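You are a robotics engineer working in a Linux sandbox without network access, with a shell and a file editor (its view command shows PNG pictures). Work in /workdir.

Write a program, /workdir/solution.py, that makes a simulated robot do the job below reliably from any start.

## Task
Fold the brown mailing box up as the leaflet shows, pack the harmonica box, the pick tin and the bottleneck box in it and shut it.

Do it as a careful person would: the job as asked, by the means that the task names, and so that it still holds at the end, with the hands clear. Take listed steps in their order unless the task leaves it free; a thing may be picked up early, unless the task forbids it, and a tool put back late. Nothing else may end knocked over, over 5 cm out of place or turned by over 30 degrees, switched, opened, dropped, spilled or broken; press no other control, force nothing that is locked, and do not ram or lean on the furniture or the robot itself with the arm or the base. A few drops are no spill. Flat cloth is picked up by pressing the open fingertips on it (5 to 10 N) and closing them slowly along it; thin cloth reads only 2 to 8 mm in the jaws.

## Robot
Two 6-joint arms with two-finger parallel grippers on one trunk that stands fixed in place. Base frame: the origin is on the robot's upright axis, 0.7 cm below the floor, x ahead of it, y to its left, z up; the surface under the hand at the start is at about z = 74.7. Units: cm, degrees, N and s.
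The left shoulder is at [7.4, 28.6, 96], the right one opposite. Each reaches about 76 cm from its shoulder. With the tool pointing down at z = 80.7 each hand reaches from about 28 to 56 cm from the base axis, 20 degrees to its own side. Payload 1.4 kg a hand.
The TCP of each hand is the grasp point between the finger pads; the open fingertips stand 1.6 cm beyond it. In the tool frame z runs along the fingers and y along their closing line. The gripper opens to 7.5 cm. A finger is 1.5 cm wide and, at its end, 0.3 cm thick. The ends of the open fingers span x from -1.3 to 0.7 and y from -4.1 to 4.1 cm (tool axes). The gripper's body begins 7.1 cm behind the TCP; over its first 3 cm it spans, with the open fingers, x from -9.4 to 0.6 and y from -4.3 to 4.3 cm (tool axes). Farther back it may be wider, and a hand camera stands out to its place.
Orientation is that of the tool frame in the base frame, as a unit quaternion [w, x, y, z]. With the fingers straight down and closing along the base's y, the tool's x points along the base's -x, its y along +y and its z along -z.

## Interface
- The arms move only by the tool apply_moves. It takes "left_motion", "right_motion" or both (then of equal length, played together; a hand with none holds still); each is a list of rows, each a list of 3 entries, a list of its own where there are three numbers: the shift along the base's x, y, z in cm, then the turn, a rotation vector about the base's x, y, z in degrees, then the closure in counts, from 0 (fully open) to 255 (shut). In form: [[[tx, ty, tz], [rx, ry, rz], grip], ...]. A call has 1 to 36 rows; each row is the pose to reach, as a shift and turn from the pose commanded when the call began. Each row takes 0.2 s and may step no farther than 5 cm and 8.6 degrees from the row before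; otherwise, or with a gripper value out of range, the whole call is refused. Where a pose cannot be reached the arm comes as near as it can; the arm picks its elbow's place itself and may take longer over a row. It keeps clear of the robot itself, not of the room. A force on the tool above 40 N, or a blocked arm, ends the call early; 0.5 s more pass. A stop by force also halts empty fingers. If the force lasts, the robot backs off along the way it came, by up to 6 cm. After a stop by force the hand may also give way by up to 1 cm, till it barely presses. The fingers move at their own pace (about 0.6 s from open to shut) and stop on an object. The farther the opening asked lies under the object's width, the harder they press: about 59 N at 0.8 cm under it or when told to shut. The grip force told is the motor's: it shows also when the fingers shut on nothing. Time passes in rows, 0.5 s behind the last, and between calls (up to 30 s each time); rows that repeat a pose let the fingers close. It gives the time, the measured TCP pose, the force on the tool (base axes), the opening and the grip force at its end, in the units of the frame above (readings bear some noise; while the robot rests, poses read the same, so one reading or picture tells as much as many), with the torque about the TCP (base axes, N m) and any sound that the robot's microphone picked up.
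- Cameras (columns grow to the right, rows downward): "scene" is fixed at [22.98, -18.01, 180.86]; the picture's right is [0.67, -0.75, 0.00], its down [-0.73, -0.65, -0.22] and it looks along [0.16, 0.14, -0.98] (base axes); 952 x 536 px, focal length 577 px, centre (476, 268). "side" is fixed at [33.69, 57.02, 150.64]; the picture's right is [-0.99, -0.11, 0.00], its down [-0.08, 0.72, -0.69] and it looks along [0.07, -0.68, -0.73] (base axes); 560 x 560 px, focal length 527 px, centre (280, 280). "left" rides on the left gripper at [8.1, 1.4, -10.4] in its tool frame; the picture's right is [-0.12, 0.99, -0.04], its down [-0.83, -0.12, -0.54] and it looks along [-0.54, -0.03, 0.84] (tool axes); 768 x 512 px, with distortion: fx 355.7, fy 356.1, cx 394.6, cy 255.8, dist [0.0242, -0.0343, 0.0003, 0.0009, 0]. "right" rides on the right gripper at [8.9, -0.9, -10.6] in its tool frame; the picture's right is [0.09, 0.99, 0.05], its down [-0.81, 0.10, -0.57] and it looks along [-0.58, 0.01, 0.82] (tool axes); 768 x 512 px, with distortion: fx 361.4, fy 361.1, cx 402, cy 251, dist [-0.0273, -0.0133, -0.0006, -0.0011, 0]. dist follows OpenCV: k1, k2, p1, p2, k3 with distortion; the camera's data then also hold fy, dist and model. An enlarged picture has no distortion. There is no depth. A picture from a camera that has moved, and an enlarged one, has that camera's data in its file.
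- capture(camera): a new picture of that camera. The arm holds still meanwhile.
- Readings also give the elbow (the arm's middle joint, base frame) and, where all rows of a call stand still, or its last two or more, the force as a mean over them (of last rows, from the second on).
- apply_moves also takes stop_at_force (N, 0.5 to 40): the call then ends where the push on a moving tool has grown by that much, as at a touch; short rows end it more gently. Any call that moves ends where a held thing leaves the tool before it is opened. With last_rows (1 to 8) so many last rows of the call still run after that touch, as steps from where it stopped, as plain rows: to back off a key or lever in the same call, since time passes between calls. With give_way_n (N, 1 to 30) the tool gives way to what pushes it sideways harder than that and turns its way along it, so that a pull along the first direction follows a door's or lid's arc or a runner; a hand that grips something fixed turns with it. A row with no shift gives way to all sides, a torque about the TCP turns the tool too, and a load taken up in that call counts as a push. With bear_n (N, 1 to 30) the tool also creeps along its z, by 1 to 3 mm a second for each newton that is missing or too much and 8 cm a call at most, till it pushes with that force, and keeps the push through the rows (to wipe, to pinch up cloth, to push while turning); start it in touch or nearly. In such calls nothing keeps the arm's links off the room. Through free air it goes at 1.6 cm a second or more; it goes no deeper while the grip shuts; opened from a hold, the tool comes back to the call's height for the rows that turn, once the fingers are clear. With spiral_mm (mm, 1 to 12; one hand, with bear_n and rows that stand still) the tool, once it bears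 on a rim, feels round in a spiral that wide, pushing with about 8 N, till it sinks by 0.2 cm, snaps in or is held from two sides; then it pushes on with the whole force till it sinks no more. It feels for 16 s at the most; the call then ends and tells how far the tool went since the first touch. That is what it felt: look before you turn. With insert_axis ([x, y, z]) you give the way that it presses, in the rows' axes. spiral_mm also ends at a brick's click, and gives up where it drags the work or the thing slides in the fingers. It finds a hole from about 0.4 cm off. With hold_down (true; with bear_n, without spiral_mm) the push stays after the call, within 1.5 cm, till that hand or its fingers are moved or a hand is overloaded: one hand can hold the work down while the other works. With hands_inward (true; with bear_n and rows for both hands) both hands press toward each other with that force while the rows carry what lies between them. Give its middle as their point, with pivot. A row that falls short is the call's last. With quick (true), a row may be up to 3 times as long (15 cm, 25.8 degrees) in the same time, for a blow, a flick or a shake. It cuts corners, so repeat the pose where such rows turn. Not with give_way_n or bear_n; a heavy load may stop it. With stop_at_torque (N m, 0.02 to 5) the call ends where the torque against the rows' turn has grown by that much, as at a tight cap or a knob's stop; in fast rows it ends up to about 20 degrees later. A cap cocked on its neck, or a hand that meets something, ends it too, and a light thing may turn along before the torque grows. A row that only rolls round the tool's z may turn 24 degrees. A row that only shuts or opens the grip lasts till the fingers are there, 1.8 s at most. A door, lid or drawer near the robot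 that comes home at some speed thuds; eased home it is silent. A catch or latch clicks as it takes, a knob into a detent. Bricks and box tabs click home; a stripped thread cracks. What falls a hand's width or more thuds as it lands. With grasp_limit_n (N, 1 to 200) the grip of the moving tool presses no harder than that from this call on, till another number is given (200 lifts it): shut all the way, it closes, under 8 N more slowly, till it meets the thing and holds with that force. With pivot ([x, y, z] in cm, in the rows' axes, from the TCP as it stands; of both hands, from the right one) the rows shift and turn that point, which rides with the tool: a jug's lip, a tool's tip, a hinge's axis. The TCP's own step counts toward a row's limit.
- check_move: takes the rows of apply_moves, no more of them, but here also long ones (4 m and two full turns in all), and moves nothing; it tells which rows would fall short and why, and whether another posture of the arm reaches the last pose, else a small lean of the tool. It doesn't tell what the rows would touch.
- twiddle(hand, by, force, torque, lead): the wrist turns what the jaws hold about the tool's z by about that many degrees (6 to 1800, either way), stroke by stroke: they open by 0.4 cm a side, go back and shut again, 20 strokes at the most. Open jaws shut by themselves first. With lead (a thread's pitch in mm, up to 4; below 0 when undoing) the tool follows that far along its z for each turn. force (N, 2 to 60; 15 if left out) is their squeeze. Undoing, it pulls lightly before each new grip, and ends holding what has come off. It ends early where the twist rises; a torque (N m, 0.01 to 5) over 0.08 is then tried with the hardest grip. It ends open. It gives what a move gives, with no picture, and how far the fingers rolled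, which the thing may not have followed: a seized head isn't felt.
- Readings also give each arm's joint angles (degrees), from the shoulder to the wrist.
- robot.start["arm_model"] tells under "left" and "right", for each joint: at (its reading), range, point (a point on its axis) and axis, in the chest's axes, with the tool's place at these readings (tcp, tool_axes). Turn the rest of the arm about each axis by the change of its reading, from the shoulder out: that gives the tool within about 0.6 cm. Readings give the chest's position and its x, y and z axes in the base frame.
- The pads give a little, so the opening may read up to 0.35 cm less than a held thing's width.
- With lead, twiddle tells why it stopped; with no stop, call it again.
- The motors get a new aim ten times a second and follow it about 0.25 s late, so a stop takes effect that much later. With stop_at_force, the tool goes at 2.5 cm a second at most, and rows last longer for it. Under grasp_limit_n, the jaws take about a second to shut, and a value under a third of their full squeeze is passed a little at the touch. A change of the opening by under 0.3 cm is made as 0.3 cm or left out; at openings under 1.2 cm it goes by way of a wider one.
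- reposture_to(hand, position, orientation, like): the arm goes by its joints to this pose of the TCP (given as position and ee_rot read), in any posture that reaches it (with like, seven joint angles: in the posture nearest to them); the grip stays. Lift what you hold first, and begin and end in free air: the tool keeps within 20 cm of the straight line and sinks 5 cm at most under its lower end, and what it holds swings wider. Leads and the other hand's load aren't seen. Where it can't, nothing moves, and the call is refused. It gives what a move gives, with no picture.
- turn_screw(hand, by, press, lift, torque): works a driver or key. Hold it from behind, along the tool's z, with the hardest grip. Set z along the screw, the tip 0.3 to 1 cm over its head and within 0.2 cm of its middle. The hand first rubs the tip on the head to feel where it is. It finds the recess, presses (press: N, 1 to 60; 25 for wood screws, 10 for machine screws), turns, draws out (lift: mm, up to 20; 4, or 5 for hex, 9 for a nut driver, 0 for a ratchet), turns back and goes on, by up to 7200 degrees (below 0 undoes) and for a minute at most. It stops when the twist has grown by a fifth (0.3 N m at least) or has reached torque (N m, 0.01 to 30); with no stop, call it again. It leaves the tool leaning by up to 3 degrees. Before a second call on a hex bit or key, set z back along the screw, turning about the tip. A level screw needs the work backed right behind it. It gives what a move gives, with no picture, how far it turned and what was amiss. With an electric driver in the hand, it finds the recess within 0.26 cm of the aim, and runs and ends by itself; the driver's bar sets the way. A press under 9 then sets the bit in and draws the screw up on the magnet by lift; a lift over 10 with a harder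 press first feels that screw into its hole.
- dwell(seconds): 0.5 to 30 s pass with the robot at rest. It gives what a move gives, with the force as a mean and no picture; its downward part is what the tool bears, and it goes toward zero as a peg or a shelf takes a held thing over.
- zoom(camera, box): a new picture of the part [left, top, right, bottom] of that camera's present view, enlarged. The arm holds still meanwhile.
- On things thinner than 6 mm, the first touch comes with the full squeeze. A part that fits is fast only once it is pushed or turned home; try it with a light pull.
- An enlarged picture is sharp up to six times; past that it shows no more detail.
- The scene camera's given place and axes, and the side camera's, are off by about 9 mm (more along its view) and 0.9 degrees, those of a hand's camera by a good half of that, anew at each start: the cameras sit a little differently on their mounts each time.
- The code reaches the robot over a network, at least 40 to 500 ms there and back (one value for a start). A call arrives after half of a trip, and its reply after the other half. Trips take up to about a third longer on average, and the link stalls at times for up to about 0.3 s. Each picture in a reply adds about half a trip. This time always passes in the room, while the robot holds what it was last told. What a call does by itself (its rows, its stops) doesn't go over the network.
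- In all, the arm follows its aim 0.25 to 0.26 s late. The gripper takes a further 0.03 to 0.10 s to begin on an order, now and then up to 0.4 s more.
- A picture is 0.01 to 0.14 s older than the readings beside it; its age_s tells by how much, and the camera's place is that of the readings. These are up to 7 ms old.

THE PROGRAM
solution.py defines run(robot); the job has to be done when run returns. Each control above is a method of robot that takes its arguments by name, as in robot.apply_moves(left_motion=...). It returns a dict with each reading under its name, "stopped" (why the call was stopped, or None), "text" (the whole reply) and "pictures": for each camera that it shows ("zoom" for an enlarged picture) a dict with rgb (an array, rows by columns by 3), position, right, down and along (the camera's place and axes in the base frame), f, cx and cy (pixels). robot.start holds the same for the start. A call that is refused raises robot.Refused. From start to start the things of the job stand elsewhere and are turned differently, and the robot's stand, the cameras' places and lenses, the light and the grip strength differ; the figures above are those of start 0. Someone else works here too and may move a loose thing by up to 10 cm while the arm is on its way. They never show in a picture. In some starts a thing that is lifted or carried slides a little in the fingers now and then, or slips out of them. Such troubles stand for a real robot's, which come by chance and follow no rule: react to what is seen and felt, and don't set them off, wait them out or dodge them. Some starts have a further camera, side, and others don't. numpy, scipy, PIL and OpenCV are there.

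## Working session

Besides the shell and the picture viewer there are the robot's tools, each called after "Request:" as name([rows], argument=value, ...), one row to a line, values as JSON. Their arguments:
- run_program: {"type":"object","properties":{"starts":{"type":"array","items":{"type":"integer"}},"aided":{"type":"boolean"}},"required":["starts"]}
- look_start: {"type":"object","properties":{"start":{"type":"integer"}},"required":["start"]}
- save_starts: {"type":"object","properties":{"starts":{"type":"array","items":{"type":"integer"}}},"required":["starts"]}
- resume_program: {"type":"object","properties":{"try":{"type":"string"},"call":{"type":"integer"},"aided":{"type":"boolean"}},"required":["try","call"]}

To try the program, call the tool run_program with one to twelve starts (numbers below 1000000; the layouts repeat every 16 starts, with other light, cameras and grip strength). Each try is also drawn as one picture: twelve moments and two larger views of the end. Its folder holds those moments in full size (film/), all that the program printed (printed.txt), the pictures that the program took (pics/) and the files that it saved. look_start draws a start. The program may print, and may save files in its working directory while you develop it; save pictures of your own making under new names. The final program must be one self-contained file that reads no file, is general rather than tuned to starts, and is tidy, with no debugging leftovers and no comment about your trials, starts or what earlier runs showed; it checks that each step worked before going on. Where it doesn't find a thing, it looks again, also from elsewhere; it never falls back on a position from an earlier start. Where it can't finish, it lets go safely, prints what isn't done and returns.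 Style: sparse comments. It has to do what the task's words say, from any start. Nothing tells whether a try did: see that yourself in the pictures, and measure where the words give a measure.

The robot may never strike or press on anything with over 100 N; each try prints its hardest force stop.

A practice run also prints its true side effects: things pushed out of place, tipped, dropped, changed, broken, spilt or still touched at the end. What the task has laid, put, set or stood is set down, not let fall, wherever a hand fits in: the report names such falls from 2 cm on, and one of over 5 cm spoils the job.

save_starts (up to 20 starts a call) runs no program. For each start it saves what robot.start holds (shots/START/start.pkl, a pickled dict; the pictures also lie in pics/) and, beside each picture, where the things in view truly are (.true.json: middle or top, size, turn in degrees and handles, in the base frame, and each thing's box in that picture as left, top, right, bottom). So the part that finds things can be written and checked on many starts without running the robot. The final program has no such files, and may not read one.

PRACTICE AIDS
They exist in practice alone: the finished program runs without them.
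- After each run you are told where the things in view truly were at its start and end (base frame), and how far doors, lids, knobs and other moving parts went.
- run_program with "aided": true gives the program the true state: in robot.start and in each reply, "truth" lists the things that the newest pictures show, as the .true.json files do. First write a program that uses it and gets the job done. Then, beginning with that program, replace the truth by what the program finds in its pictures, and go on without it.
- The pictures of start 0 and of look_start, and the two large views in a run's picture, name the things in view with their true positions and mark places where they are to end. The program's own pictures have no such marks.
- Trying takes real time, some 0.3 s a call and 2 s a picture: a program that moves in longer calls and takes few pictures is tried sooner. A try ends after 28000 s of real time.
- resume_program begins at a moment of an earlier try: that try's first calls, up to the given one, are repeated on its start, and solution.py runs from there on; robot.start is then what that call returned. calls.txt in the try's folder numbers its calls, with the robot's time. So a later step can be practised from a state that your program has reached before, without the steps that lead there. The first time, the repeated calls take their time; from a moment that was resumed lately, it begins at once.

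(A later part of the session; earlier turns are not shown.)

```bash
cd /workdir && cat src/find.py
```

```text
# ---------------------------------------------------------------- finding things

def level_grid(xs, ys, cell):
    return np.stack(np.meshgrid(np.arange(*xs, cell), np.arange(*ys, cell), 0, indexing='ij'), -1)[:, :, 0]


CELL = 0.4
GRID, PATCH = level_grid((0, 96), (-70, 70), CELL), level_grid((-10, 10), (-10, 10), 0.1)


def from_above(view, grid):
    """The view's tones at the grid's points, and which of them it shows."""
    uv = view.project(grid)
    return view.sample(view.tones, uv), view.shows(uv)


def edge_field(tones):
    """Squared gradients as complex numbers, so that an edge's two senses agree."""
    down, across = np.gradient(tones, axis=(0, 1))
    return ((down + 1j * across) ** 2).sum(-1)


def morphed(image, how, cells):
    return cv2.morphologyEx(np.float32(image), how, cv2.getStructuringElement(cv2.MORPH_ELLIPSE, (2 * cells + 1,) * 2))


def blobs(mask, least):
    """A mask's connected parts, the largest first."""
    _, labels, stats, _ = cv2.connectedComponentsWithStats(np.uint8(mask))
    areas = stats[:, cv2.CC_STAT_AREA]
    return [labels == i for i in np.argsort(-areas) if i and areas[i] >= least]


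def like_wood(tones, shows):
    """Where the picture is bright and warm, as the table and the card are."""
    return shows & (tones[..., 0] > np.percentile(tones[shows, 0], 70) - 0.7) & (tones[..., 1] + tones[..., 2] > 0.3)


def border(points, count):
    """Evenly spaced points round the convex hull of these, and the outward directions there."""
    hull = cv2.convexHull(np.float32(points[:, :2]))[:, 0]
    hull = np.vstack([hull, hull[:1]])
    ends = np.r_[0, np.cumsum(norm(np.diff(hull, axis=0), axis=1))]
    at = np.linspace(0, ends[-1], 2 * count + 1)[1::2]
    side = np.searchsorted(ends, at) - 1
    along = unit(hull[side + 1] - hull[side])
    return hull[side] + (at - ends[side])[:, None] * along, along[:, ::-1] * [1, -1]


def search(view, z, shapes, within):
    """For each shape, given as border points and directions: how well the edges match it at best, and after which shift."""
    tones, shows = from_above(view, GRID + z * EZ)
    edges = edge_field(tones)
    edges *= shows * morphed(like_wood(tones, shows), cv2.MORPH_DILATE, 2) / (cv2.dilate(np.abs(edges), np.ones((5, 5))) + 0.025 ** 2)
    waves = np.stack(np.meshgrid(*map(np.fft.fftfreq, shows.shape), indexing='ij'), -1)
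    edges = fft2(edges) * (np.exp(-40 * dot(waves, waves)) - np.exp(-300 * dot(waves, waves)))
    shifts = waves.reshape(-1, 2) * shows.shape * CELL
    for P, along in shapes:
        here, on = (view.on_level(view.project(Q), z) for Q in (P, P + 0.1 * along))
        template, way = np.zeros(shows.shape, complex), (on - here) @ [10j, -10, 0]
        np.add.at(template, tuple((np.rint((here - GRID[0, 0]) / CELL).astype(int)[:, :2] % shows.shape).T), way ** 2 / (abs(way) + 0.01))
        match = ifft2(edges * fft2(template).conj()).real.ravel() * (norm(shifts, axis=1) < within)
        yield match.max(), shifts[match.argmax()]


class Item:
    """A thing told by its colour. `T` is at the middle of its foot, with x along it."""

    def __init__(self, name, size, colour):
        self.name, self.size, self.colour, self.round = name, V(*size), np.float32([0, *colour]), size[0] == size[1]
        ring = heading(np.arange(0, 360, 30)).T if self.round else itertools.product((-1, 1), repeat=2)
        self.corners = np.array([(x / 2, y / 2, z) for x, y in ring for z in (0, 1)]) * size
        self.coloured = np.maximum(self.corners, V(-99, -99, 0.6 * size[2] * self.round))
        self.T = self.prism = None

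    @property
    def place(self):
        return self.T[:3, 3]

    def lay(self, T):
        self.T, self.prism = T, Prism(moved(T, self.corners), T[2, 3] + self.size[2])

    def match(self, view, near, grid, odds=0):
        """The best pose on the grid, after how well (1 at most) edges follow its outline and the colour falls off across them."""
        def at(image, offsets):
            return np.array([np.roll(image, -k, (0, 1)) for k in np.rint(offsets / cell).astype(int)])
        level, cell = near[2] + 0.6 * self.size[2], norm(grid[0, 1] - grid[0, 0])
        tones, shows = from_above(view, grid * [1, 1, 0] + level * EZ)
        tones = cv2.GaussianBlur(tones, (0, 0), 0.2 / cell)
        likeness, edges = np.where(shows, tones @ self.colour, np.nan), edge_field(tones)
        edges /= np.abs(edges) + (0.09 * cell) ** 2
        best = -np.inf, None
        for yaw in [0] if self.round else np.arange(0, 180, 22.5 * cell):
            P, out = border(view.on_level(view.project(moved(lying(*near, yaw), self.coloured)), level) - near, 32)
            falls = np.tanh((at(likeness, P - 0.45 * out) - at(likeness, P + 0.45 * out)) / 0.2)
            fits = (at(edges, P) * np.complex64(out @ [1, -1j])[:, None, None] ** 2).real * (0.65 + 0.35 * falls)
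            scores = cv2.GaussianBlur(np.nansum(fits, 0) / np.maximum(np.isfinite(fits).sum(0), 24), (0, 0), 0.2 / cell)
            i = np.unravel_index(np.argmax(scores + odds), scores.shape)
            best = max(best, ((scores + odds)[i], lying(*grid[i][:2], near[2], yaw)), key=lambda found: found[0])
        return best


VANTAGES = ((0.3, 0, 12), (0.3, 60, 9), (0.7, -50, 7))


class Finder(Planner):
    def __init__(self, robot):
        super().__init__(robot)
        self.board = Item('board', (23.6, 13.6, 0.9), (-0.8, -0.8))
        self.items = [Item('harmonica box', (11, 3.45, 2.5), (-0.3, -1)), Item('pick tin', (5.25, 5.25, 2.2), (1, -0.3)),
                      Item('bottleneck box', (7.2, 3, 3), (-0.6, 1))]
        self.table, self.clutter = None, []
        for key, value, doubt in (('x', 38, 20), ('y', 10, 20), ('z', 74.2, 1.2)):
            self.belief.expect(key, value, doubt)

    @property
    def things(self):
        return {**dict(enumerate(self.clutter)), **{item.name: item.prism for item in self.items + [self.board] if item.prism}}

    def survey(self):
        """Finds the blank, learns the arms' and cameras' errors from it, and maps what else is on the table."""
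        for arm in self.arms:
            self.park(arm)
        overview = self.view('scene')
        self.find_blank()
        self.map_table(overview)
        for arm in (self.right, self.left):
            for vantage, opening in enumerate((FULL_OPENING, 0, 0)):
                self.overlook(arm, self.box.at(0, 3, 0), vantage, opening)
                if vantage < 2:
                    self.sight_fingers(arm)
                if self.look([arm.name]) < 0.45:
                    self.review(arm)
            self.park(arm)
        self.look(self.fixed)
        self.map_table(overview)
        for item in sorted(self.items, key=lambda item: not item.round):
            self.find(item)
        self.find_board(overview)

    def overlook(self, arm, point, vantage, opening=None):
        """Brings a hand's camera over a point, or as near as is easy."""
        slant, roll, height = VANTAGES[vantage]
        out = unit((point - V(6, 30 * arm.side, 0)) * [1, 1, 0])
        shifts = np.array(block(range(-24, 13, 2), range(-20, 21, 4), range(0, 21, 4)))
        poses = pose(point + height * EZ + shifts, np.tile(frame(slant * out - EZ, rot(EZ, roll) @ -out), (len(shifts), 1, 1)))
        hand = hand_at(arm, poses, FULL_OPENING)
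        scores = np.min([2 * arm.ease(poses), room(hand, self.box) / 3, self.clear_of_things(hand) / 3], 0)
        self.travel(arm, poses[np.argmax(np.minimum(scores, 1) - norm(shifts, axis=1) / 100)], opening)

    def whereabouts(self, camera, turns, within, doubt):
        """Guesses at where the box lies from a wide search, the best first."""
        view, box = self.view(camera), self.box
        shapes = [box.but({'yaw': box['yaw'] + turn}).edges(view.p, True)[1:3] for turn in turns]
        scores, shifts = map(np.array, zip(*search(view, box['z'], shapes, within)))
        peaks = (scores >= np.roll(scores, 1)) & (scores >= np.roll(scores, -1))
        return [{key: (box[key] + change, doubt) for key, change in zip(('x', 'y', 'yaw'), (*shifts[i], turns[i]))}
                for i in np.argsort(-scores) if peaks[i]]

    def find_blank(self):
        for arm in (None, *self.arms):
            if arm:
                self.overlook(arm, V(34, 10 * arm.side, self.box['z'] + 12), 0)
            cameras = [arm.name] if arm else self.fixed
            guesses = [(-rank, guess) for camera in cameras
                       for rank, guess in enumerate(self.whereabouts(camera, range(-180, 180, 3), 30, 2.5)[:6])]
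            if self.look(cameras, guesses) > 0.5:
                return
        raise Trouble('the blank is not to be seen')

    def review(self, arm, expected=(), slid=0.7):
        """Looks what a stroke has done: it may have fallen short, and the box may have been moved."""
        box, expected = self.box, dict(expected)
        self.belief.loosen(['x', 'y'], slid)
        self.belief.loosen(['yaw'], 3 * slid)
        self.belief.loosen([key for key in KEYS[4:] if abs(box[key]) > 5], 1.5)
        outcomes = [(odds, {name: (box[name] + share * (angle - box[name]), 6) for name, angle in expected.items()})
                    for share, odds in ((1, 0), (0.7, -3), (0.35, -3), (0, -2))[:4 if expected else 1]]
        elsewhere = self.whereabouts('scene', range(-36, 37, 3), 14, 1.5)[:2]
        guesses = outcomes + [(odds - 6, {**guess, **place}) for odds, guess in outcomes for place in elsewhere]
        return self.look([*self.fixed, arm.name], guesses)

    def map_table(self, view):
        box = self.box
        view.place(view.terms @ self.belief.x)
        tones, shows = from_above(view, GRID + box['z'] * EZ)
        wood = blobs(morphed(like_wood(tones, shows), cv2.MORPH_OPEN, 3), 0)[0]
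        wood &= np.min(list(box.distances(GRID + box['z'] * EZ).values()), 0) > 1
        self.table = Prism(GRID[wood], box['z'], 0.6)
        darker = (tones < np.median(tones[wood], 0) - V(0.35, 0.2, 0)).all(-1)
        self.clutter = [Prism(GRID[part], box['z'] + 12, 1) for part in blobs(morphed(shows & darker, cv2.MORPH_OPEN, 3), 500)
                        if np.mean(self.table.beside(GRID[part]) < 0) > 0.4]

    def find_board(self, view):
        middle = np.median([item.place for item in self.items], 0)
        self.board.lay(self.board.match(view, V(*middle[:2], self.box['z']), GRID, -norm((GRID - middle)[..., :2], axis=-1) / 40)[1])

    def odds(self):
        """Nought on the grid where a thing can lie, and far less elsewhere."""
        return -9.0 * np.any([GRID[..., 0] < 18] + [prism.beside(GRID) < 1 for prism in self.clutter], 0)

    def ground(self, point):
        """The point of the box's floor, the board or the table at that place."""
        box = self.box
        inside = PANELS['floor'].beside(inv(box.T) @ V(*point, 1)) < 0
        on_board = not self.board.prism or self.board.prism.beside(point) < 0
        return V(*point[:2], box['z'] + (2 * HALF_CARD if inside else self.board.size[2] * on_board))

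    def spot(self, item, near, cameras):
        """Looks for a thing, most of all near that place, and tells whether it was seen."""
        found = []
        for camera in cameras:
            view = self.view(camera, *((near, 70) if camera in self.fixed else ()))
            away = norm((GRID - near)[..., :2], axis=-1)
            place = self.ground(item.match(view, self.ground(near), GRID, self.odds() - away / 100)[1][:3, 3])
            score, T = item.match(view, place, PATCH + place)
            score -= norm(place - near) / 200
            found += [(score + 0.2 * (camera not in self.fixed), T)] if score > 0.54 else []
        if found:
            item.lay(max(found, key=lambda pair: pair[0])[1])
        return bool(found)

    def find(self, item, arm=None):
        """Looks for a thing from where the cameras are, and then from elsewhere."""
        near = next((other.place for other in [item] + self.items if other.T is not None), V(58, -10, self.box['z']))
        if self.spot(item, near, [*self.fixed, *([arm.name] if arm else [])]):
            return
        for vantage, point in itertools.product(range(3), (near, self.box.at(0, 0, 3))):
            arm = self.left if point[1] > 0 else self.right
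            self.park(self.other(arm))
            self.overlook(arm, point, vantage)
            if self.spot(item, point, [*self.fixed, arm.name]):
                return
        raise Trouble('the %s is not to be seen' % item.name)
```

```bash
cd /workdir && cat src/pack.py src/devrig.py; cat mk.py
```

```text
# ---------------------------------------------------------------- packing

SLOTS = {'harmonica box': (0, 4.2, 180), 'pick tin': (-3.9, -2.4, 30), 'bottleneck box': (3.1, -2.7, 30)}
GENTLE = 9
FLIP, HERE = turned(EX, 180), np.eye(4)


def item_grips(item):
    if item.round:
        ways = list(itertools.product([0], range(0, 360, 15), (0, 15, 30, 40, 46, 51), [0]))
    else:
        ways = list(itertools.product(V(-0.2, 0, 0.2) * item.size[0], (0, 180), range(-20, 51, 10), (-12, 0, 12)))
    return (np.array([shifted(x, 0, -1.4 - abs(tilt) / 150) @ turned(EZ, yaw) @ lean(aside) @ turned(-EY, tilt) @ shifted(z=1)
                      for x, yaw, tilt, aside in ways]),
            np.array([abs(x) / 12 + abs(tilt) / 200 + abs(aside) / 70 for x, _, tilt, aside in ways]))


def drawing_grips(item):
    ways = list(itertools.product([0] if item.round else V(-0.3, 0, 0.3) * item.size[0], range(0, 360, 20), (0, 25, 45, 57), (-100, 0, 100)))
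    return (np.array([shifted(x, 0, -item.size[2]) @ turned(EZ, yaw) @ turned(-EY, tilt) @ turned(EZ, roll) for x, yaw, tilt, roll in ways]),
            np.array([tilt / 300 for _, _, tilt, _ in ways]))


def slot(item, arrangement):
    """The poses on the box's floor that a thing may have when the three are turned and mirrored so."""
    (x, y, step), (turn, mirror) = SLOTS[item.name], arrangement
    return [turned(EZ, turn) @ lying(mirror * x, y, 2 * HALF_CARD, yaw) for yaw in range(0, 360, step)]


class Packer(Folder):
    arrangements = list(itertools.product((0, 90, 180, 270), (1, -1)))

    def in_box(self, item):
        return inv(self.box.T) @ item.T

    def packed(self, item):
        return item.prism and np.abs(moved(self.in_box(item), item.corners)[:, :2]).max() < 7.6

    def plan_packing(self, item):
        """The best way to take a thing, with the stroke that sets it down in that same grip, or None."""
        def stroke(T, opening, back_off):
            return Stroke(T @ FLIP, [Stage(shifted(z=-7.5), opening), Stage(HERE, opening)], ways, [item.name, 'board', 'floor'], back_off)
        ways, width = item_grips(item), item.size[1]
        takes = [(stroke(self.in_box(item), min(width + play, FULL_OPENING), 3), cost) for play, cost in ((3.2, 0), (1.8, 0.3))]
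        puts = [stroke(T, width + 1.2, 0) for arrangement in self.arrangements for T in slot(item, arrangement)]
        plans = []
        for arm in self.arms:
            put_scores = np.array([self.scores(arm, put, self.box) for put in puts])
            for take, cost in takes:
                scores = np.minimum(self.scores(arm, take, self.box), put_scores.max(0))
                i = np.argmax(scores - take.costs - (scores < FAIR))
                plans.append((Option(scores[i], take.costs[i] + cost, take, arm, take.grips[i], None), puts[put_scores[:, i].argmax()]))
        return max((plan for plan in plans if plan[0].score >= FAIR), key=lambda plan: plan[0].score - plan[0].cost, default=None)

    def approach(self, item, option):
        """Brings the hand over a thing and looks whether it still lies there."""
        work, was = Work(self, option.stroke, option.arm, option.grip), item.T
        work.arrive()
        self.park(self.other(work.arm))
        if not self.spot(item, item.place, [work.arm.name, 'scene']):
            self.find(item)
            raise Mishap('the %s has moved' % item.name)
        turn = 0 if item.round else wrap(between(was, item.T)[2], 180)
        if norm((item.T - was)[:3, 3]) > 2 or abs(turn) > 12:
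            raise Mishap('the %s has moved' % item.name)
        item.lay(pose(item.place, rot(EZ, turn) @ was[:3, :3]))
        work.stroke.base = self.in_box(item) @ FLIP
        work.go(shifted(z=-3.5))
        self.home_in(work.arm, work.at(shifted(z=-3.5)))
        return work

    def pack(self, item, option, put):
        work = self.approach(item, option)
        arm, above = work.arm, put.stages[0].T
        work.go(HERE, step=1)
        work.go(None, 0, grasp_limit_n=GENTLE, rest=5)
        work.go(above, step=1.5)
        if arm.opening > 1.5:
            item.prism, load = None, moved(inv(work.grip) @ FLIP, item.corners)
            work = Work(self, put, arm, work.grip)
            self.travel(arm, work.before, 0, (load, np.zeros(len(load))))
            self.review(arm, slid=0.2)
        if arm.opening > 1.5:
            work.go(above)
            self.home_in(arm, work.before)
            work.move([(shifted(z=-1),), (HERE, None, work.push(0, -3))], step=1, rest=2)
            work.go(None, arm.opening + 1.3, NO_PUSH, rest=2)
            work.go(above, step=1.5)
            item.lay(work.base @ FLIP)
            self.arrangements = [each for each in self.arrangements if norm((slot(item, each)[0] - put.base)[:3, 3]) < 0.7]
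            self.review(arm, slid=0.3)
        self.find(item, arm)

    def draw(self, item):
        """Fingertips on its top draw a thing that can't be taken where it lies: from the box's wall, or toward the robot."""
        ways, strokes = drawing_grips(item), []
        for arm in self.arms:
            inside = PANELS['floor'].beside(self.in_box(item)[:3, 3]) < 0
            way = unit(((self.box.at(0, 0, 0) if inside else V(6, 30 * arm.side, 0)) - item.place) * [1, 1, 0]) @ (item.T @ FLIP)[:3, :3]
            stages = [Stage(T, 0) for T in (shifted(z=-6), HERE, shifted(*way * (2 if inside else 5)))]
            strokes += [Stroke(self.in_box(item) @ FLIP, stages, (ways[0], ways[1] - ways[0][:, :3, 3] @ way / 10 - np.abs(ways[0][:, 0, 3]) / 20), [item.name], 3)]
            strokes[-1].only = arm
        option = self.choose(strokes, self.box)
        if option.arm is None:
            raise Trouble('no hand reaches the %s' % item.name)
        work = self.approach(item, option)
        end = work.stroke.stages[-1].T
        work.move([(HERE,), (None, None, work.push(0, -5)), (end,)], step=0.7, rest=2)
        work.go(shifted(z=-8) @ end, None, NO_PUSH)
        item.lay(work.base @ end @ FLIP)
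        self.find(item, work.arm)

    def pack_next(self):
        left = [item for item in self.items if not self.packed(item)]
        for item in left:
            if not item.prism:
                self.find(item)
        for item in left:
            plan = self.plan_packing(item)
            if plan:
                return self.pack(item, *plan)
        self.draw(min(left, key=lambda item: item.place[0]))


# ---------------------------------------------------------------- the job

class Job(Packer):
    def until(self, done, act, tries=3):
        for _ in range(tries):
            if done():
                break
            try:
                act()
            except Mishap:
                self.recover()
        return done()

    def bend(self, name, wanted, least, act, tries=3):
        """Works on a crease till it stays at the wanted angle, or at the least that will do."""
        if not self.until(lambda: self.box[name] >= wanted, act, tries) and self.box[name] < least:
            raise Trouble('the %s stays at %d degrees' % (name, self.box[name]))

    def let_go(self, arm):
        if not arm.holding and min(room(hand_at(arm, arm.pose, arm.opening), self.box), self.clear_of_things(hand_at(arm, arm.pose, arm.opening))) < 1:
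            self.go(arm, None, None, NO_PUSH)
            self.go(arm, None, min(arm.opening + 2, FULL_OPENING), rest=2)
            self.go(arm, arm.aim @ shifted(z=-5), step=1.5)

    def recover(self):
        for arm in self.arms:
            self.let_go(arm)
        self.belief.loosen(NAMES[1:], 3)
        self.review(min(self.arms, key=lambda arm: norm(arm.tip - self.box.at(0, 0, 0))), slid=1.5)

    def raise_flap(self, name, lean_to, bend_to, wanted, least):
        def act():
            if self.box[name] < BROKEN:
                self.break_crease(name)
            elif self.box[name] < RAISED:
                self.stand_up(name, lean_to)
            else:
                self.overbend(name, bend_to)
        self.bend(name, wanted, least, act, 7)

    def handier_first(self, kind):
        return sorted((kind + '+', kind + '-'), key=lambda name: abs((self.box.T @ self.box.crease(name))[0, 3] - 41))

    def fold_sides(self):
        for name in self.handier_first('side'):
            self.raise_flap(name, 125, 145, 74, 68)

    def fold_ears(self):
        for side in '+-':
            self.bend('front ear' + side, 70, 65, lambda: self.fold_ear('front ear' + side, 132))
        for side in '+-':
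            self.bend('back ear' + side, 84, 76, lambda: self.fold_ear('back ear' + side, 152))

    def fold_front(self):
        self.bend('front', 15, 10, self.lift_front)
        if not self.until(lambda: self.locked, self.roll_front):
            raise Trouble('the tabs have not clicked')

    def fold_back(self):
        self.bend('back', 12, 9, self.lift_back)
        self.bend('back', 30, 20, self.raise_back)

    def fold_wings(self):
        self.bend('tip', 40, 35, lambda: self.lay_lid(48))
        self.raise_flap('flap', 108, 108, 48, 42)
        for name in self.handier_first('wing'):
            self.raise_flap(name, 125, 160, 84, 80)
        self.lay_lid(0)
        for place in self.places()[:1]:
            if norm(place.T - self.box.T) > 4:
                self.carry(place)
        self.release(self.holder)

    def pack_all(self):
        for arm in self.arms:
            self.park(arm)
        for item in self.items:
            self.find(item)
        if not self.until(lambda: all(map(self.packed, self.items)), self.pack_next, 16):
            raise Trouble('the %s is not in the box' % next(item.name for item in self.items if not self.packed(item)))
        self.items = []

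    def shut_lid(self):
        if not self.until(lambda: self.box['back'] + self.box['lid'] > 176, self.shut):
            raise Trouble('the lid stays open')


def run(robot):
    job = Job(robot)
    todo = [('find the blank', job.survey), ('fold up the sides', job.fold_sides), ('fold in the ears', job.fold_ears),
            ('roll the front wall', job.fold_front), ('fold up the back wall', job.fold_back),
            ('fold the wings and the flap', job.fold_wings), ('pack the three things', job.pack_all), ('shut the lid', job.shut_lid)]
    try:
        while todo:
            todo[0][1]()
            todo.pop(0)
    except (Trouble, robot.Refused) as trouble:
        print('Not done: %s (%s).' % (', '.join(name for name, _ in todo), trouble))
    for arm in job.arms:
        job.park(arm)


import pickle, time, base64, zlib
np.set_printoptions(suppress=True, precision=2, linewidth=220)
TR={'left side':'side-','right side':'side+','left front ear':'front ear-','right front ear':'front ear+','left back ear':'back ear-','right back ear':'back ear+','front wall':'front','wall top':'top','inner wall':'inner','back wall':'back','lid':'lid','left lid wing':'wing-','right lid wing':'wing+','lid flap':'flap'}
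AB={'side-':'S-','side+':'S+','front ear-':'FE-','front ear+':'FE+','back ear-':'BE-','back ear+':'BE+','front':'F','top':'T','inner':'I','back':'B','lid':'L','wing-':'W-','wing+':'W+','flap':'FL'}
def truebox(T):
    b=T['base']; B=Box(x=b['centre'][0],y=b['centre'][1],z=(b['centre'][2]+sum(b['foot_top_z']))/3-0.15,yaw=b['yaw'])
    for k,v in TR.items():
        if k in T: B[v]=T[k]['now']
    if b['tilt']>6 and B['back']>6:
        t=B['tip']=b['tilt']; B['x'],B['y'],_=B.at(0,-9.15*(1-cosd(t)),0); B['z']-=9.15*sind(t)
    return B
def draw(view,box,col=(0,255,0),im=None,r=20):
    if im is None: im=view.rgb[:,:,::-1].copy()
    k,P,*_=box.edges(view.p); UV=view.project(P)
    for kk,uv,ok in zip(k,UV,view.shows(UV)):
        if ok: cv2.circle(im,(int(uv[0]*16),int(uv[1]*16)),r,col if not EDGE_CREASE[kk] else (255,128,0),-1,cv2.LINE_AA,4)
    return im
SAVED=STAGE=UNTIL=None; NOSIDE=False; VERBOSE=()
STAGES=['survey','fold_sides','fold_ears','fold_front','fold_back','fold_wings','pack_all','shut_lid']
import io,traceback
Plain=Job
class Job(Plain):
    verbose=False
    def __init__(self, robot):
        self.truth={}; self.n=0; self.shots=[]; self.t=0; self.tag=''; self.fresh=set(); self.chosen=''
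        self.robot=robot
        if not SAVED: super().__init__(robot)
        else:
            class U(pickle.Unpickler):
                def persistent_load(s,k): return self if k=='self' else globals()[k]
            self.__dict__.update(U(io.BytesIO(zlib.decompress(base64.b64decode(SAVED)))).load())
            for a in self.arms: a.error=self.belief.x[self.belief.part[a.name+' arm']]
        if NOSIDE is True or NOSIDE==2 and not SAVED and round(self.fixed['scene'].p0[0]*100)%2: self.fixed.pop('side',None)
        self.log('cameras',*self.fixed)
        self.note(robot.start)
    def mark(self,name):
        self.call('dwell',seconds=0.5)
        for v in self.fixed.values(): v.rgb=v.tones=v.free=None
        class P(pickle.Pickler):
            def persistent_id(s,o): return 'self' if o is self else o.__name__ if isinstance(o,type) and globals().get(o.__name__) is o and o.__module__==__name__ else None
        f=io.BytesIO(); P(f).dump({k:v for k,v in self.__dict__.items() if k not in('robot','shots','views','reply')})
        open('mark_%s.txt'%name,'w').write(base64.b64encode(zlib.compress(f.getvalue())).decode())
        self.log('MARK',name,self.n,'t=%.0f'%self.t)
    def log(self,*a):
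        with open('log.txt','a') as f: print(*a,file=f)
    def note(self,r):
        self.t=r.get('t',self.t); self.reply=r
        for t in r.get('truth') or []:
            k=t['name'].replace('brown mailing box','').strip() or 'base'; self.truth[k]=t; self.fresh.add(TR.get(k,k))
    def call(self,control,**kw):
        self.n+=1
        if control=='apply_moves': self.fresh=set()
        r=super().call(control,**kw); self.note(r)
        if control not in('zoom','capture','check_move'):
            extra=[l for l in r['text'].split('\n') if not re.match(r'(None|stops so|t:|left_|right_|chest|left joints|right joints)',l)]
            if extra: self.log('   !! [%d]'%self.n,self.tag,re.sub(r'\(the readings.*|out of reach, app.*?can:','',' / '.join(extra)))
        return r
    def play(self,arm,rows,options,*a):
        ok=super().play(arm,rows,options,*a); r=self.reply
        with open('moves.pkl','ab') as f: pickle.dump(dict(n=self.n,ok=ok,side=arm.side,sent=arm.sent,rows=rows,read=arm.reading,F=r[arm.name+'_contact_force'],Fm=arm.force,M=r[arm.name+'_moment'],tag=self.tag,w=arm.opening),f)
        with open('long.txt','a') as f: print(self.state(),file=f)
        if self.tag.split(' ')[0] in VERBOSE and not self.__dict__.get('travelling'): self.snap()
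        return ok
    def travel(self,*a,**k):
        self.travelling=True
        try: super().travel(*a,**k)
        finally: self.travelling=False
    def view(self,camera,*a):
        v=super().view(camera,*a); v.n,v.cam=self.n,camera; self.__dict__.setdefault('views',[]).append(v); del self.views[:-6]
        return v
    def keep(self,view,im=None):
        cv2.imwrite('v%04d.jpg'%view.n,view.rgb[:,:,::-1] if im is None else im,[1,85])
        self.shots.append(dict(n=view.n,cam=view.cam,tag=self.tag))
        pickle.dump(self.shots,open('shots.pkl','wb'))
    def packview(self,v):
        return dict(view={a:b for a,b in v.__dict__.items() if a not in('rgb','tones','free')},rgb=cv2.imencode('.jpg',v.rgb,[1,97,cv2.IMWRITE_JPEG_SAMPLING_FACTOR,0x111111])[1],free=cv2.imencode('.png',v.free)[1])
    def look(self,cameras,*a):
        before=(self.belief.x.copy(),self.belief.C.copy())
        s=self.support=super().look(cameras,*a); vs=self.views[-len(cameras):]
        for v in vs: self.keep(v,draw(v,self.box))
        pickle.dump(dict(views=[self.packview(v) for v in vs],before=before,truth=self.truth,fresh=self.fresh,a=a,tag=self.tag),open('f%04d.pkl'%self.n,'wb'))
        if s<0.5: self.log('   [%d] %s %s %.2f'%(self.n,self.tag,list(cameras),s))
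        return s
    def spot(self,item,near,cameras):
        ok=super().spot(item,near,cameras); vs=self.views[-len(cameras):]; t=self.truth.get(item.name)
        for v in vs:
            im=v.rgb[:,:,::-1].copy()
            if ok: cv2.polylines(im,[cv2.convexHull(np.int32(v.project(moved(item.T,item.corners))))],True,(0,255,0),1)
            self.keep(v,im)
        pickle.dump(dict(views=[self.packview(v) for v in vs],near=near,item=item.name,truth=self.truth,x=self.belief.x),open('i%04d.pkl'%self.n,'wb'))
        self.log('   [%d] spot %s %s'%(self.n,item.name[:4],'+'.join(c[:2] for c in cameras)),'LOST' if not ok else item.place.round(1),*([] if not(ok and t) else ['err',(item.place-V(*t['centre'][:2],t['foot_top_z'][0])).round(1),'' if item.round else '%+.0f'%wrap(atand(item.T[1,0],item.T[0,0])-t['yaw'],180),'TILT%d'%t['tilt'] if t['tilt']>3 else '']))
        return ok
    def snap(self,size=44,at=(0,3,3)):
        self.keep(self.view('side' if 'side' in self.fixed else 'scene',min((a.tip for a in self.arms if not a.holding and not (a.push==HOLD).all()),key=lambda p:norm(p-self.box.at(0,5,0))),30))
    def review(self,*a,**k):
        r=super().review(*a,**k); self.log(self.state(True)); return r
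    def set_hands(self,o):
        if o.score<0.5: self.log('   set %s %.2f'%(self.tag,o.score),o.arm and o.arm.name)
        return super().set_hands(o)
    def recover(self):
        self.log('   MISHAP',self.tag,sys.exc_info()[1]); super().recover()
    def state(self,review=False):
        b=self.box; f=lambda v,d:'['+' '.join('%.*f'%(d,x) for x in v)+']'
        T=truebox(self.truth) if 'base' in self.truth else b; key='was%d'%review
        was=self.__dict__.get(key,Box()); self.__dict__[key]=dict(T)
        d=[wrap(b[k]-T[k]) for k in STATE[:4]]; s=''
        if max(abs(wrap(T[k]-was[k])) for k in STATE)>1: s+='box %.1f %.1f %.0f '%(T['x'],T['y'],T['yaw'])+('tilt%d '%self.truth['base']['tilt'] if 'base' in self.truth and self.truth['base']['tilt'] else '')
        if (np.abs(d)>[.5,.5,.35,2]).any(): s+='ERR(%+.1f %+.1f %+.1f %+.0f) '%tuple(d)
        wrong=lambda k: review and k in self.fresh and abs(b[k]-T[k])>5 and k not in('top','inner')
        s+=' '.join('%s=%.0f%s'%(AB[k],T[k],'(%.0f)'%b[k] if wrong(k) else '') for k in AB if abs(T[k]-was[k])>1.5 or wrong(k))
        if not review: s+=''.join(' | %s%s F%s w%.1f'%(a.name[0].upper(),f((inv(b.T)@a.pose)[:3,3],1),f(a.force@b.T[:3,:3],0),a.opening) for a in self.arms if a.tip[2]<b['z']+20 and not (a.push==HOLD).all())
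        return '[%d] %s: %s'%(self.n,self.tag,s)
import sys
def tagged(name):
    def f(self,*a,**k):
        if name in STAGES and not (STAGES.index(STAGE) if STAGE else -1)<STAGES.index(name)<=(STAGES.index(UNTIL) if UNTIL else 9): return
        old=self.tag; self.tag=' '.join([name]+[AB.get(v,v) if isinstance(v,str) else v.name[:4] if isinstance(v,Item) else '%.0f,%.0f,%.0f'%(v['x'],v['y'],v['yaw']) for v in a[:1] if isinstance(v,(str,Item,Box))])
        try: r=getattr(Plain,name)(self,*a,**k)
        except Exception as e:
            if name in STAGES: self.log('TROUBLE',self.tag,repr(e),*([] if isinstance(e,Trouble) else traceback.format_exc().split('\n')[-7:-2]))
            raise
        if name in STAGES: self.mark(name)
        self.tag=old; return r
    setattr(Job,name,f)
for _n in STAGES+'break_crease stand_up overbend carry fold_ear lift_front roll_front lift_back raise_back lay_lid shut pack draw'.split(): tagged(_n)
def why(g,st,box=None):
    box=box or g.box
    for arm in [a for a in g.arms if not a.holding and st.only in (None,a)]:
        P=box.T@st.poses; E=arm.ease(P)
        R=np.array([room(hand_at(arm,st.poses[:,i],s.opening),box.but(s.angles),s.floor,st.held) for i,s in enumerate(st.stages[:1]+st.stages)]).T+0.5
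        C=np.array([g.clear_of_things(hand_at(arm,P[:,i],s.opening),st.held) for i,s in enumerate(st.stages[:1]+st.stages)]).T/1.5
        i=np.argmax(np.min([E,R,C],0).min(1))
        g.log('  why',arm.name,'x%.0f t%.0f'%(st.grips[i][0,3],atand(st.grips[i][0,2],st.grips[i][2,2])),'ease',E[i].round(1),'room',R[i].round(1),'things',C[i].round(1),'q',Posture(arm.side,P[i,np.argmin(E[i])]).q.round())
import sys,glob,os,re,py_compile
args=sys.argv[1:]; mark=None
if '-m' in args:
    i=args.index('-m'); mark=args[i+1]; del args[i:i+2]
final='final' in args
s=''.join(open(f'/workdir/src/{p}.py').read() for p in ['base','model','arm','view','belief','rig','plan','find','job','pack']+['devrig']*(not final))
if mark:
    run,name=mark.split(':'); d=sorted(glob.glob(f'/workdir/runs/{run}*'))[0]
    s+='SAVED=%r\nSTAGE=%r\n'%(open(f'{d}/mark_{name}.txt').read(),name)
    print(d,re.search(r'MARK %s (\d+)'%name,open(d+'/log.txt').read()).group(0))
for a in args*(not final): s+=open(a).read() if os.path.exists(a) else a+'\n'
open('/workdir/solution.py','w').write(s); py_compile.compile('/workdir/solution.py',doraise=True)
```

```bash
cd /workdir && ls runs | tail -12; cat lg ll; for s in 3 0; do echo == $s; ./lg 081_start$s 150 | head -60; done
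```

```text
077_start7
078_start7
079_start7
080_start7
081_start0
081_start1
081_start13
081_start14
081_start3
081_start4
081_start5
081_start9
#!/bin/bash
cd /workdir; if [ -n "$1" ]; then d=$(ls -d runs/$1 runs/$1* 2>/dev/null | head -1); else d=$(ls -dt runs/* | head -1); fi; echo $d; sed -n "/${3:-.}/,\$p" $d/log.txt | sed -E 's/ [FB]E[+-]=(-[0-9]+\(-?[0-9]\)|(89|90)\((7[6-9]|8[0-9])\))//g; s/ERR\((([+-]0\.[0-9]|[+-]1\.[0-3]) ){2}[+-]0\.[0-6] [+-][0-2]\) ?//; s/break_crease/bc/; s/fold_ear //' | grep -v '^MARK' | cut -c1-${2:-150}
#!/bin/bash
cd /workdir; d=$(ls -d runs/$1 runs/$1* 2>/dev/null | head -1); awk -F'[][]' -v a=$2 -v b=$3 '$2>=a && $2<=b' $d/long.txt | sed -E 's/\] [a-z_]+( [^:]*)?: /] /; s/ERR\([^)]*\) //' | cut -c1-${4:-140}
== 3
runs/081_start3
cameras scene side
   [11] survey ['right'] 0.00
[15] survey: box 27.4 21.3 -179 
   [37] spot pick sc+si [50.6  0.1 74.3] err [-0.2 -0.3  0.1]  
   [39] spot harm sc+si [50.2 -8.2 74.3] err [-0.2 -0.1  0.1] +2 
   [41] spot bott sc+si [52.2  7.6 74.3] err [-0.2 -0.3  0.1] +0 
[54] bc S-: 
[67] bc S-: 
[79] bc S-: S-=17
[94] stand_up S-: S-=65
   set overbend S- 0.26 left
[107] overbend S-: S-=83
[119] carry 38,9,-201: box 37.1 10.6 161 
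[132] bc S+: S+=17
[146] stand_up S+: S+=64
[160] overbend S+: S+=79
[178] FE+: FE+=78
[192] FE-: FE-=78
[205] carry 42,33,-209: box 42.5 32.9 151 
[221] BE+: BE+=90
   set BE- 0.33 left
[240] BE-: BE-=90
[258] lift_front: S-=80 F=24
[270] carry 34,9,-190: box 34.6 9.6 170 S-=84 F=21
[319] roll_front: S+=81 FE-=84 FE+=83 F=61 T=33 I=74
   [321] roll_front ['left'] 0.39
[325] roll_front: S+=80 FE-=82 FE+=80 F=52 I=72
   !! [337] roll_front stopped in row 1 (left hand): the held thing left the tool; the commanded pose is now the measured one
   !! [341] roll_front stopped in row 2 (left hand): the held thing left the tool; the commanded pose is now the measured one
   !! [346] roll_front stopped in row 2 (left hand): the held thing left the tool; the commanded pose is now the measured one
   [357] roll_front ['scene', 'side', 'left'] 0.00
[357] roll_front: box 34.8 6.7 170 ERR(-0.8 +2.7 -0.1 -0) S-=77(82) S+=75 FE-=78(86) FE+=78 F=46 T=28 I=41
   [360] roll_front ['left'] 0.00
   [364] roll_front ['scene', 'side', 'left'] 0.00
[364] roll_front: box 35.6 13.5 170 tilt11 ERR(-1.6 -4.1 -2.5 -0) S-=77(82) FE-=77(86) FE+=77(82) F=26(51) T=16 I=9 B=5(0) L=5(-0)
   !! [380] roll_front stopped in row 2 (left hand): the held thing left the tool; the commanded pose is now the measured one
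   [395] roll_front ['scene', 'side', 'left'] 0.00
[395] roll_front: box 36.1 6.0 169 ERR(+2.7 -4.6 -0.1 +4) S-=77(85) S+=64(82) FE-=78(87) FE+=68(85) BE+=84(91) F=50(65) T=31 I=23 B=-0 L=0
TROUBLE fold_front Trouble('the tabs have not clicked')
== 0
runs/081_start0
cameras scene side
   [33] spot pick sc+si [ 48.3 -28.6  75.9] err [0.9 0.2 0.3]  
   [35] spot harm sc+si [ 47.1 -37.2  75.9] err [0.9 0.1 0.3] -1 
   [37] spot bott sc+si [ 54.7 -24.9  75.9] err [1.  0.2 0.3] +1 
[50] bc S-: box 34.6 9.5 156 S-=15
[66] stand_up S-: S-=65
[81] overbend S-: S-=84
[92] bc S+: S+=17
[106] stand_up S+: S+=65
[120] overbend S+: S+=80 BE+=-1
[136] FE+: FE+=78
   [138] FE- ['left'] 0.47
[151] FE-: FE-=78
[166] carry 40,6,166: box 39.5 5.9 166 
[183] BE+: BE+=89
[198] carry 34,6,177: box 34.1 6.2 176 
   [200] BE- ['right'] 0.50
[215] BE-: BE-=90
   [220] lift_front ['left'] 0.43
[224] lift_front: 
[237] lift_front: F=25
[282] roll_front: S+=81(90) FE-=84 FE+=82(88) F=57 T=35 I=73
   !! [300] roll_front left hand  row 1 (row 1: the arm can't take that pose from this posture; short by 0.0 cm and 5.0 degrees)
   MISHAP roll_front the left hand was stopped
[310] roll_front: S-=79 S+=75(90) FE-=79 FE+=78(90) F=52 T=33 I=42
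   [313] roll_front ['left'] 0.00
   [317] roll_front ['scene', 'side', 'left'] 0.41
[317] roll_front: box 34.1 10.2 178 tilt5 ERR(+0.8 +0.3 -2.9 -0) FE-=78(83) FE+=77(90) F=33(51) T=18 I=6
   MISHAP roll_front the box has moved
   [321] roll_front ['scene', 'side', 'right'] 0.41
[321] roll_front: ERR(+0.9 +1.5 -2.9 -0) FE+=77(95) F=33(49)
TROUBLE roll_front Trouble('the tabs have not clicked')
```

```bash
cd /workdir && ./ll 081_start3 271 319 110; echo; ./ll 081_start0 238 282 110
```

```text
[271]  | L[1.4 -22.1 5.9] F[-2 -2 1] w0.0
[273]  | L[1.5 -22.0 6.0] F[-0 -0 0] w0.0 | R[0.1 7.8 4.3] F[-1 -1 2] w0.0
[274]  | L[1.5 -22.0 6.0] F[-1 -1 0] w0.0
[275]  | L[1.4 -22.0 5.4] F[0 1 1] w0.0
[276]  | L[0.0 -19.7 3.0] F[1 -0 1] w0.0
[277] S-=78 S+=76 FE-=88 FE+=88 F=86 T=6 I=6 | L[0.1 -9.2 9.1] F[-1 -2 -1] w0.0
[278] FE-=104 FE+=101 F=93 T=11 I=9 | L[0.2 -8.3 8.9] F[0 -2 1] w1.4
[279] FE-=110 FE+=107 T=17 I=13 | L[0.2 -8.3 8.6] F[5 -4 4] w2.9
[280] FE-=112 T=28 | L[0.2 -8.3 8.2] F[1 -2 6] w4.2
[281] FE-=106 FE+=105 T=40 | L[0.2 -8.9 7.5] F[-0 -1 6] w5.4
[282] S+=79 FE+=108 T=52 I=15 | L[0.1 -9.0 6.7] F[1 1 8] w5.8
[283] T=50 I=28 | L[0.2 -8.7 6.2] F[2 -0 15] w5.8
[284] T=42 I=46 | L[0.2 -8.4 5.7] F[3 -1 18] w5.1
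[285] I=51 | L[0.1 -7.9 5.4] F[6 -2 24] w3.9
[286]  | L[0.1 -7.5 5.6] F[2 -1 6] w2.7
[287]  | L[0.1 -7.7 5.4] F[7 -3 23] w3.2
[288]  | L[0.1 -7.7 5.5] F[-1 2 5] w2.7
[289]  | L[0.1 -7.7 5.3] F[6 -3 26] w3.2
[290]  | L[0.1 -7.6 5.4] F[-2 0 7] w2.8
[291]  | L[0.1 -7.7 5.2] F[5 -2 23] w3.2
[292] FE-=98 FE+=105 T=42 I=64 | L[0.1 -7.8 5.3] F[-2 0 2] w2.8
[293] FE-=92 FE+=92 T=48 I=83 | L[-0.1 -7.6 3.8] F[-0 1 6] w3.2
[294] S-=88 S+=88 FE-=90 FE+=90 T=57 I=122 | L[-0.1 -8.7 3.4] F[6 -1 21] w0.8
[295]  | L[0.1 -8.7 3.2] F[-3 1 24] w0.8
[296]  | L[0.1 -8.7 3.2] F[-3 1 24] w0.8
[297]  | L[0.1 -8.7 3.2] F[-2 1 24] w0.8
[298]  | L[0.1 -8.7 3.2] F[-3 1 23] w0.8
[299]  | L[0.1 -8.7 3.2] F[-3 1 23] w0.8
[300]  | L[-0.1 -8.8 3.5] F[-2 1 0] w0.8
[301] F=88 T=50 I=106 | L[-0.3 -8.4 3.3] F[-0 1 3] w2.0
[302] T=46 | L[0.0 -8.0 3.1] F[-2 0 1] w2.6
[303]  | L[0.4 -7.7 0.9] F[-0 0 1] w3.2
[304] F=91 T=57 I=122 | L[0.4 -8.7 0.8] F[-2 2 -1] w0.8
[305]  | L[0.6 -8.7 0.5] F[-1 2 24] w0.8
[306]  | L[0.4 -8.7 0.6] F[-5 2 -0] w0.8
[307] T=50 I=122 | L[0.2 -8.6 2.4] F[-1 2 -5] w1.3
[308] T=48 I=110 | L[0.3 -8.1 1.9] F[2 0 3] w2.6
[309] T=46 I=108 | L[0.4 -7.9 0.8] F[3 1 3] w3.2
[310] F=91 T=57 I=122 | L[0.5 -8.7 0.6] F[-3 3 -5] w0.8
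[311]  | L[0.7 -8.7 0.4] F[-1 3 24] w0.8
[312]  | L[0.5 -8.7 0.6] F[3 1 2] w0.8
[313] T=47 I=114 | L[0.2 -8.3 2.3] F[-1 1 -2] w2.1
[314] I=110 | L[0.2 -8.2 2.4] F[-0 1 -1] w2.5
[315] S-=84 S+=81 FE-=85 FE+=83 F=62 T=33 I=74 | L[0.9 -8.6 6.5] F[-3 -0 -2] w2.5

[238]  | L[2.2 -22.6 5.4] F[-0 1 1] w0.0
[240]  | L[2.2 -22.5 5.5] F[0 1 1] w0.0 | R[-0.1 7.9 4.3] F[-1 -0 2] w0.0
[241]  | L[2.2 -22.5 5.5] F[0 0 -0] w0.0
[242]  | L[2.2 -22.4 5.2] F[-0 0 1] w0.0
[243]  | L[1.4 -19.9 2.6] F[-2 -2 0] w0.0
[244] S-=79 S+=76 FE-=89 FE+=88 F=86 T=6 I=5 | L[1.5 -9.3 9.2] F[4 -2 0] w0.0
[245] FE-=106 FE+=102 F=93 T=13 I=11 | L[1.5 -7.9 8.9] F[0 -3 0] w1.4
[246] FE-=112 FE+=106 T=18 I=13 | L[1.5 -8.1 8.6] F[1 -3 3] w2.9
[247] FE-=114 T=29 | L[1.6 -8.2 8.0] F[1 -1 4] w4.3
[248] FE-=107 FE+=104 T=39 | L[1.6 -8.8 7.4] F[0 0 5] w5.4
[249] S+=78 FE+=108 T=50 | L[1.5 -8.9 6.7] F[-0 1 6] w5.9
[250] S+=80 FE-=108 FE+=109 T=52 I=21 | L[1.5 -8.8 6.1] F[0 0 10] w5.8
[251] S-=82 S+=82 T=50 I=36 | L[1.5 -8.4 5.5] F[1 -0 13] w5.1
[252] S-=85 S+=85 T=55 I=41 | L[1.5 -8.0 5.1] F[1 -1 17] w3.9
[253] I=45 | L[1.5 -7.6 5.1] F[3 -3 3] w2.7
[254] FE-=94 FE+=94 T=58 I=71 | L[1.4 -7.6 3.5] F[0 -1 6] w3.2
[255] I=84 | L[1.4 -8.1 3.5] F[-3 1 5] w2.5
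[256] FE-=89 FE+=89 F=88 I=92 | L[1.3 -7.7 1.5] F[0 -1 3] w3.2
[257] F=90 T=62 I=118 | L[1.3 -8.8 1.4] F[-2 1 2] w0.8
[258]  | L[1.4 -8.7 1.5] F[-3 1 27] w0.8
[259]  | L[1.5 -8.7 1.4] F[-0 0 26] w0.9
[260]  | L[1.4 -8.7 1.3] F[-0 0 25] w0.9
[261]  | L[1.4 -8.7 1.2] F[-1 0 24] w0.9
[262]  | L[1.4 -8.7 1.2] F[-1 0 24] w0.9
[263]  | L[1.3 -8.8 1.2] F[1 0 -4] w0.9
[264] T=52 I=109 | L[1.4 -8.4 2.2] F[1 1 -0] w2.0
[265] T=50 I=104 | L[1.5 -7.9 2.0] F[-0 -0 3] w2.6
[266]  | L[1.7 -7.7 0.8] F[1 -0 1] w3.2
[267] F=91 T=57 I=122 | L[1.7 -8.8 0.7] F[-2 3 -0] w0.8
[268]  | L[1.8 -8.8 0.7] F[-1 2 28] w0.8
[269]  | L[1.7 -8.8 0.6] F[2 -1 0] w0.8
[270] T=50 I=110 | L[1.5 -8.4 2.3] F[-3 5 -1] w2.1
[271] I=106 | L[1.6 -7.9 1.9] F[-4 1 0] w2.6
[272] I=103 | L[1.7 -7.6 0.9] F[0 -0 1] w3.2
[273] F=90 T=58 I=121 | L[1.6 -8.8 0.7] F[-3 3 -3] w0.9
[274] T=60 | L[1.8 -8.8 0.7] F[1 0 27] w0.9
[275]  | L[1.7 -8.7 0.7] F[-5 2 -2] w0.9
[276] T=51 I=109 | L[1.4 -8.4 2.4] F[0 2 1] w2.0
[277] T=49 I=105 | L[1.4 -8.3 2.5] F[0 2 -1] w2.5
[278] S-=84 S+=81 FE-=84 FE+=82 F=57 T=35 I=73 | L[2.4 -9.0 6.3] F[1 -0 -2] w2.5
```

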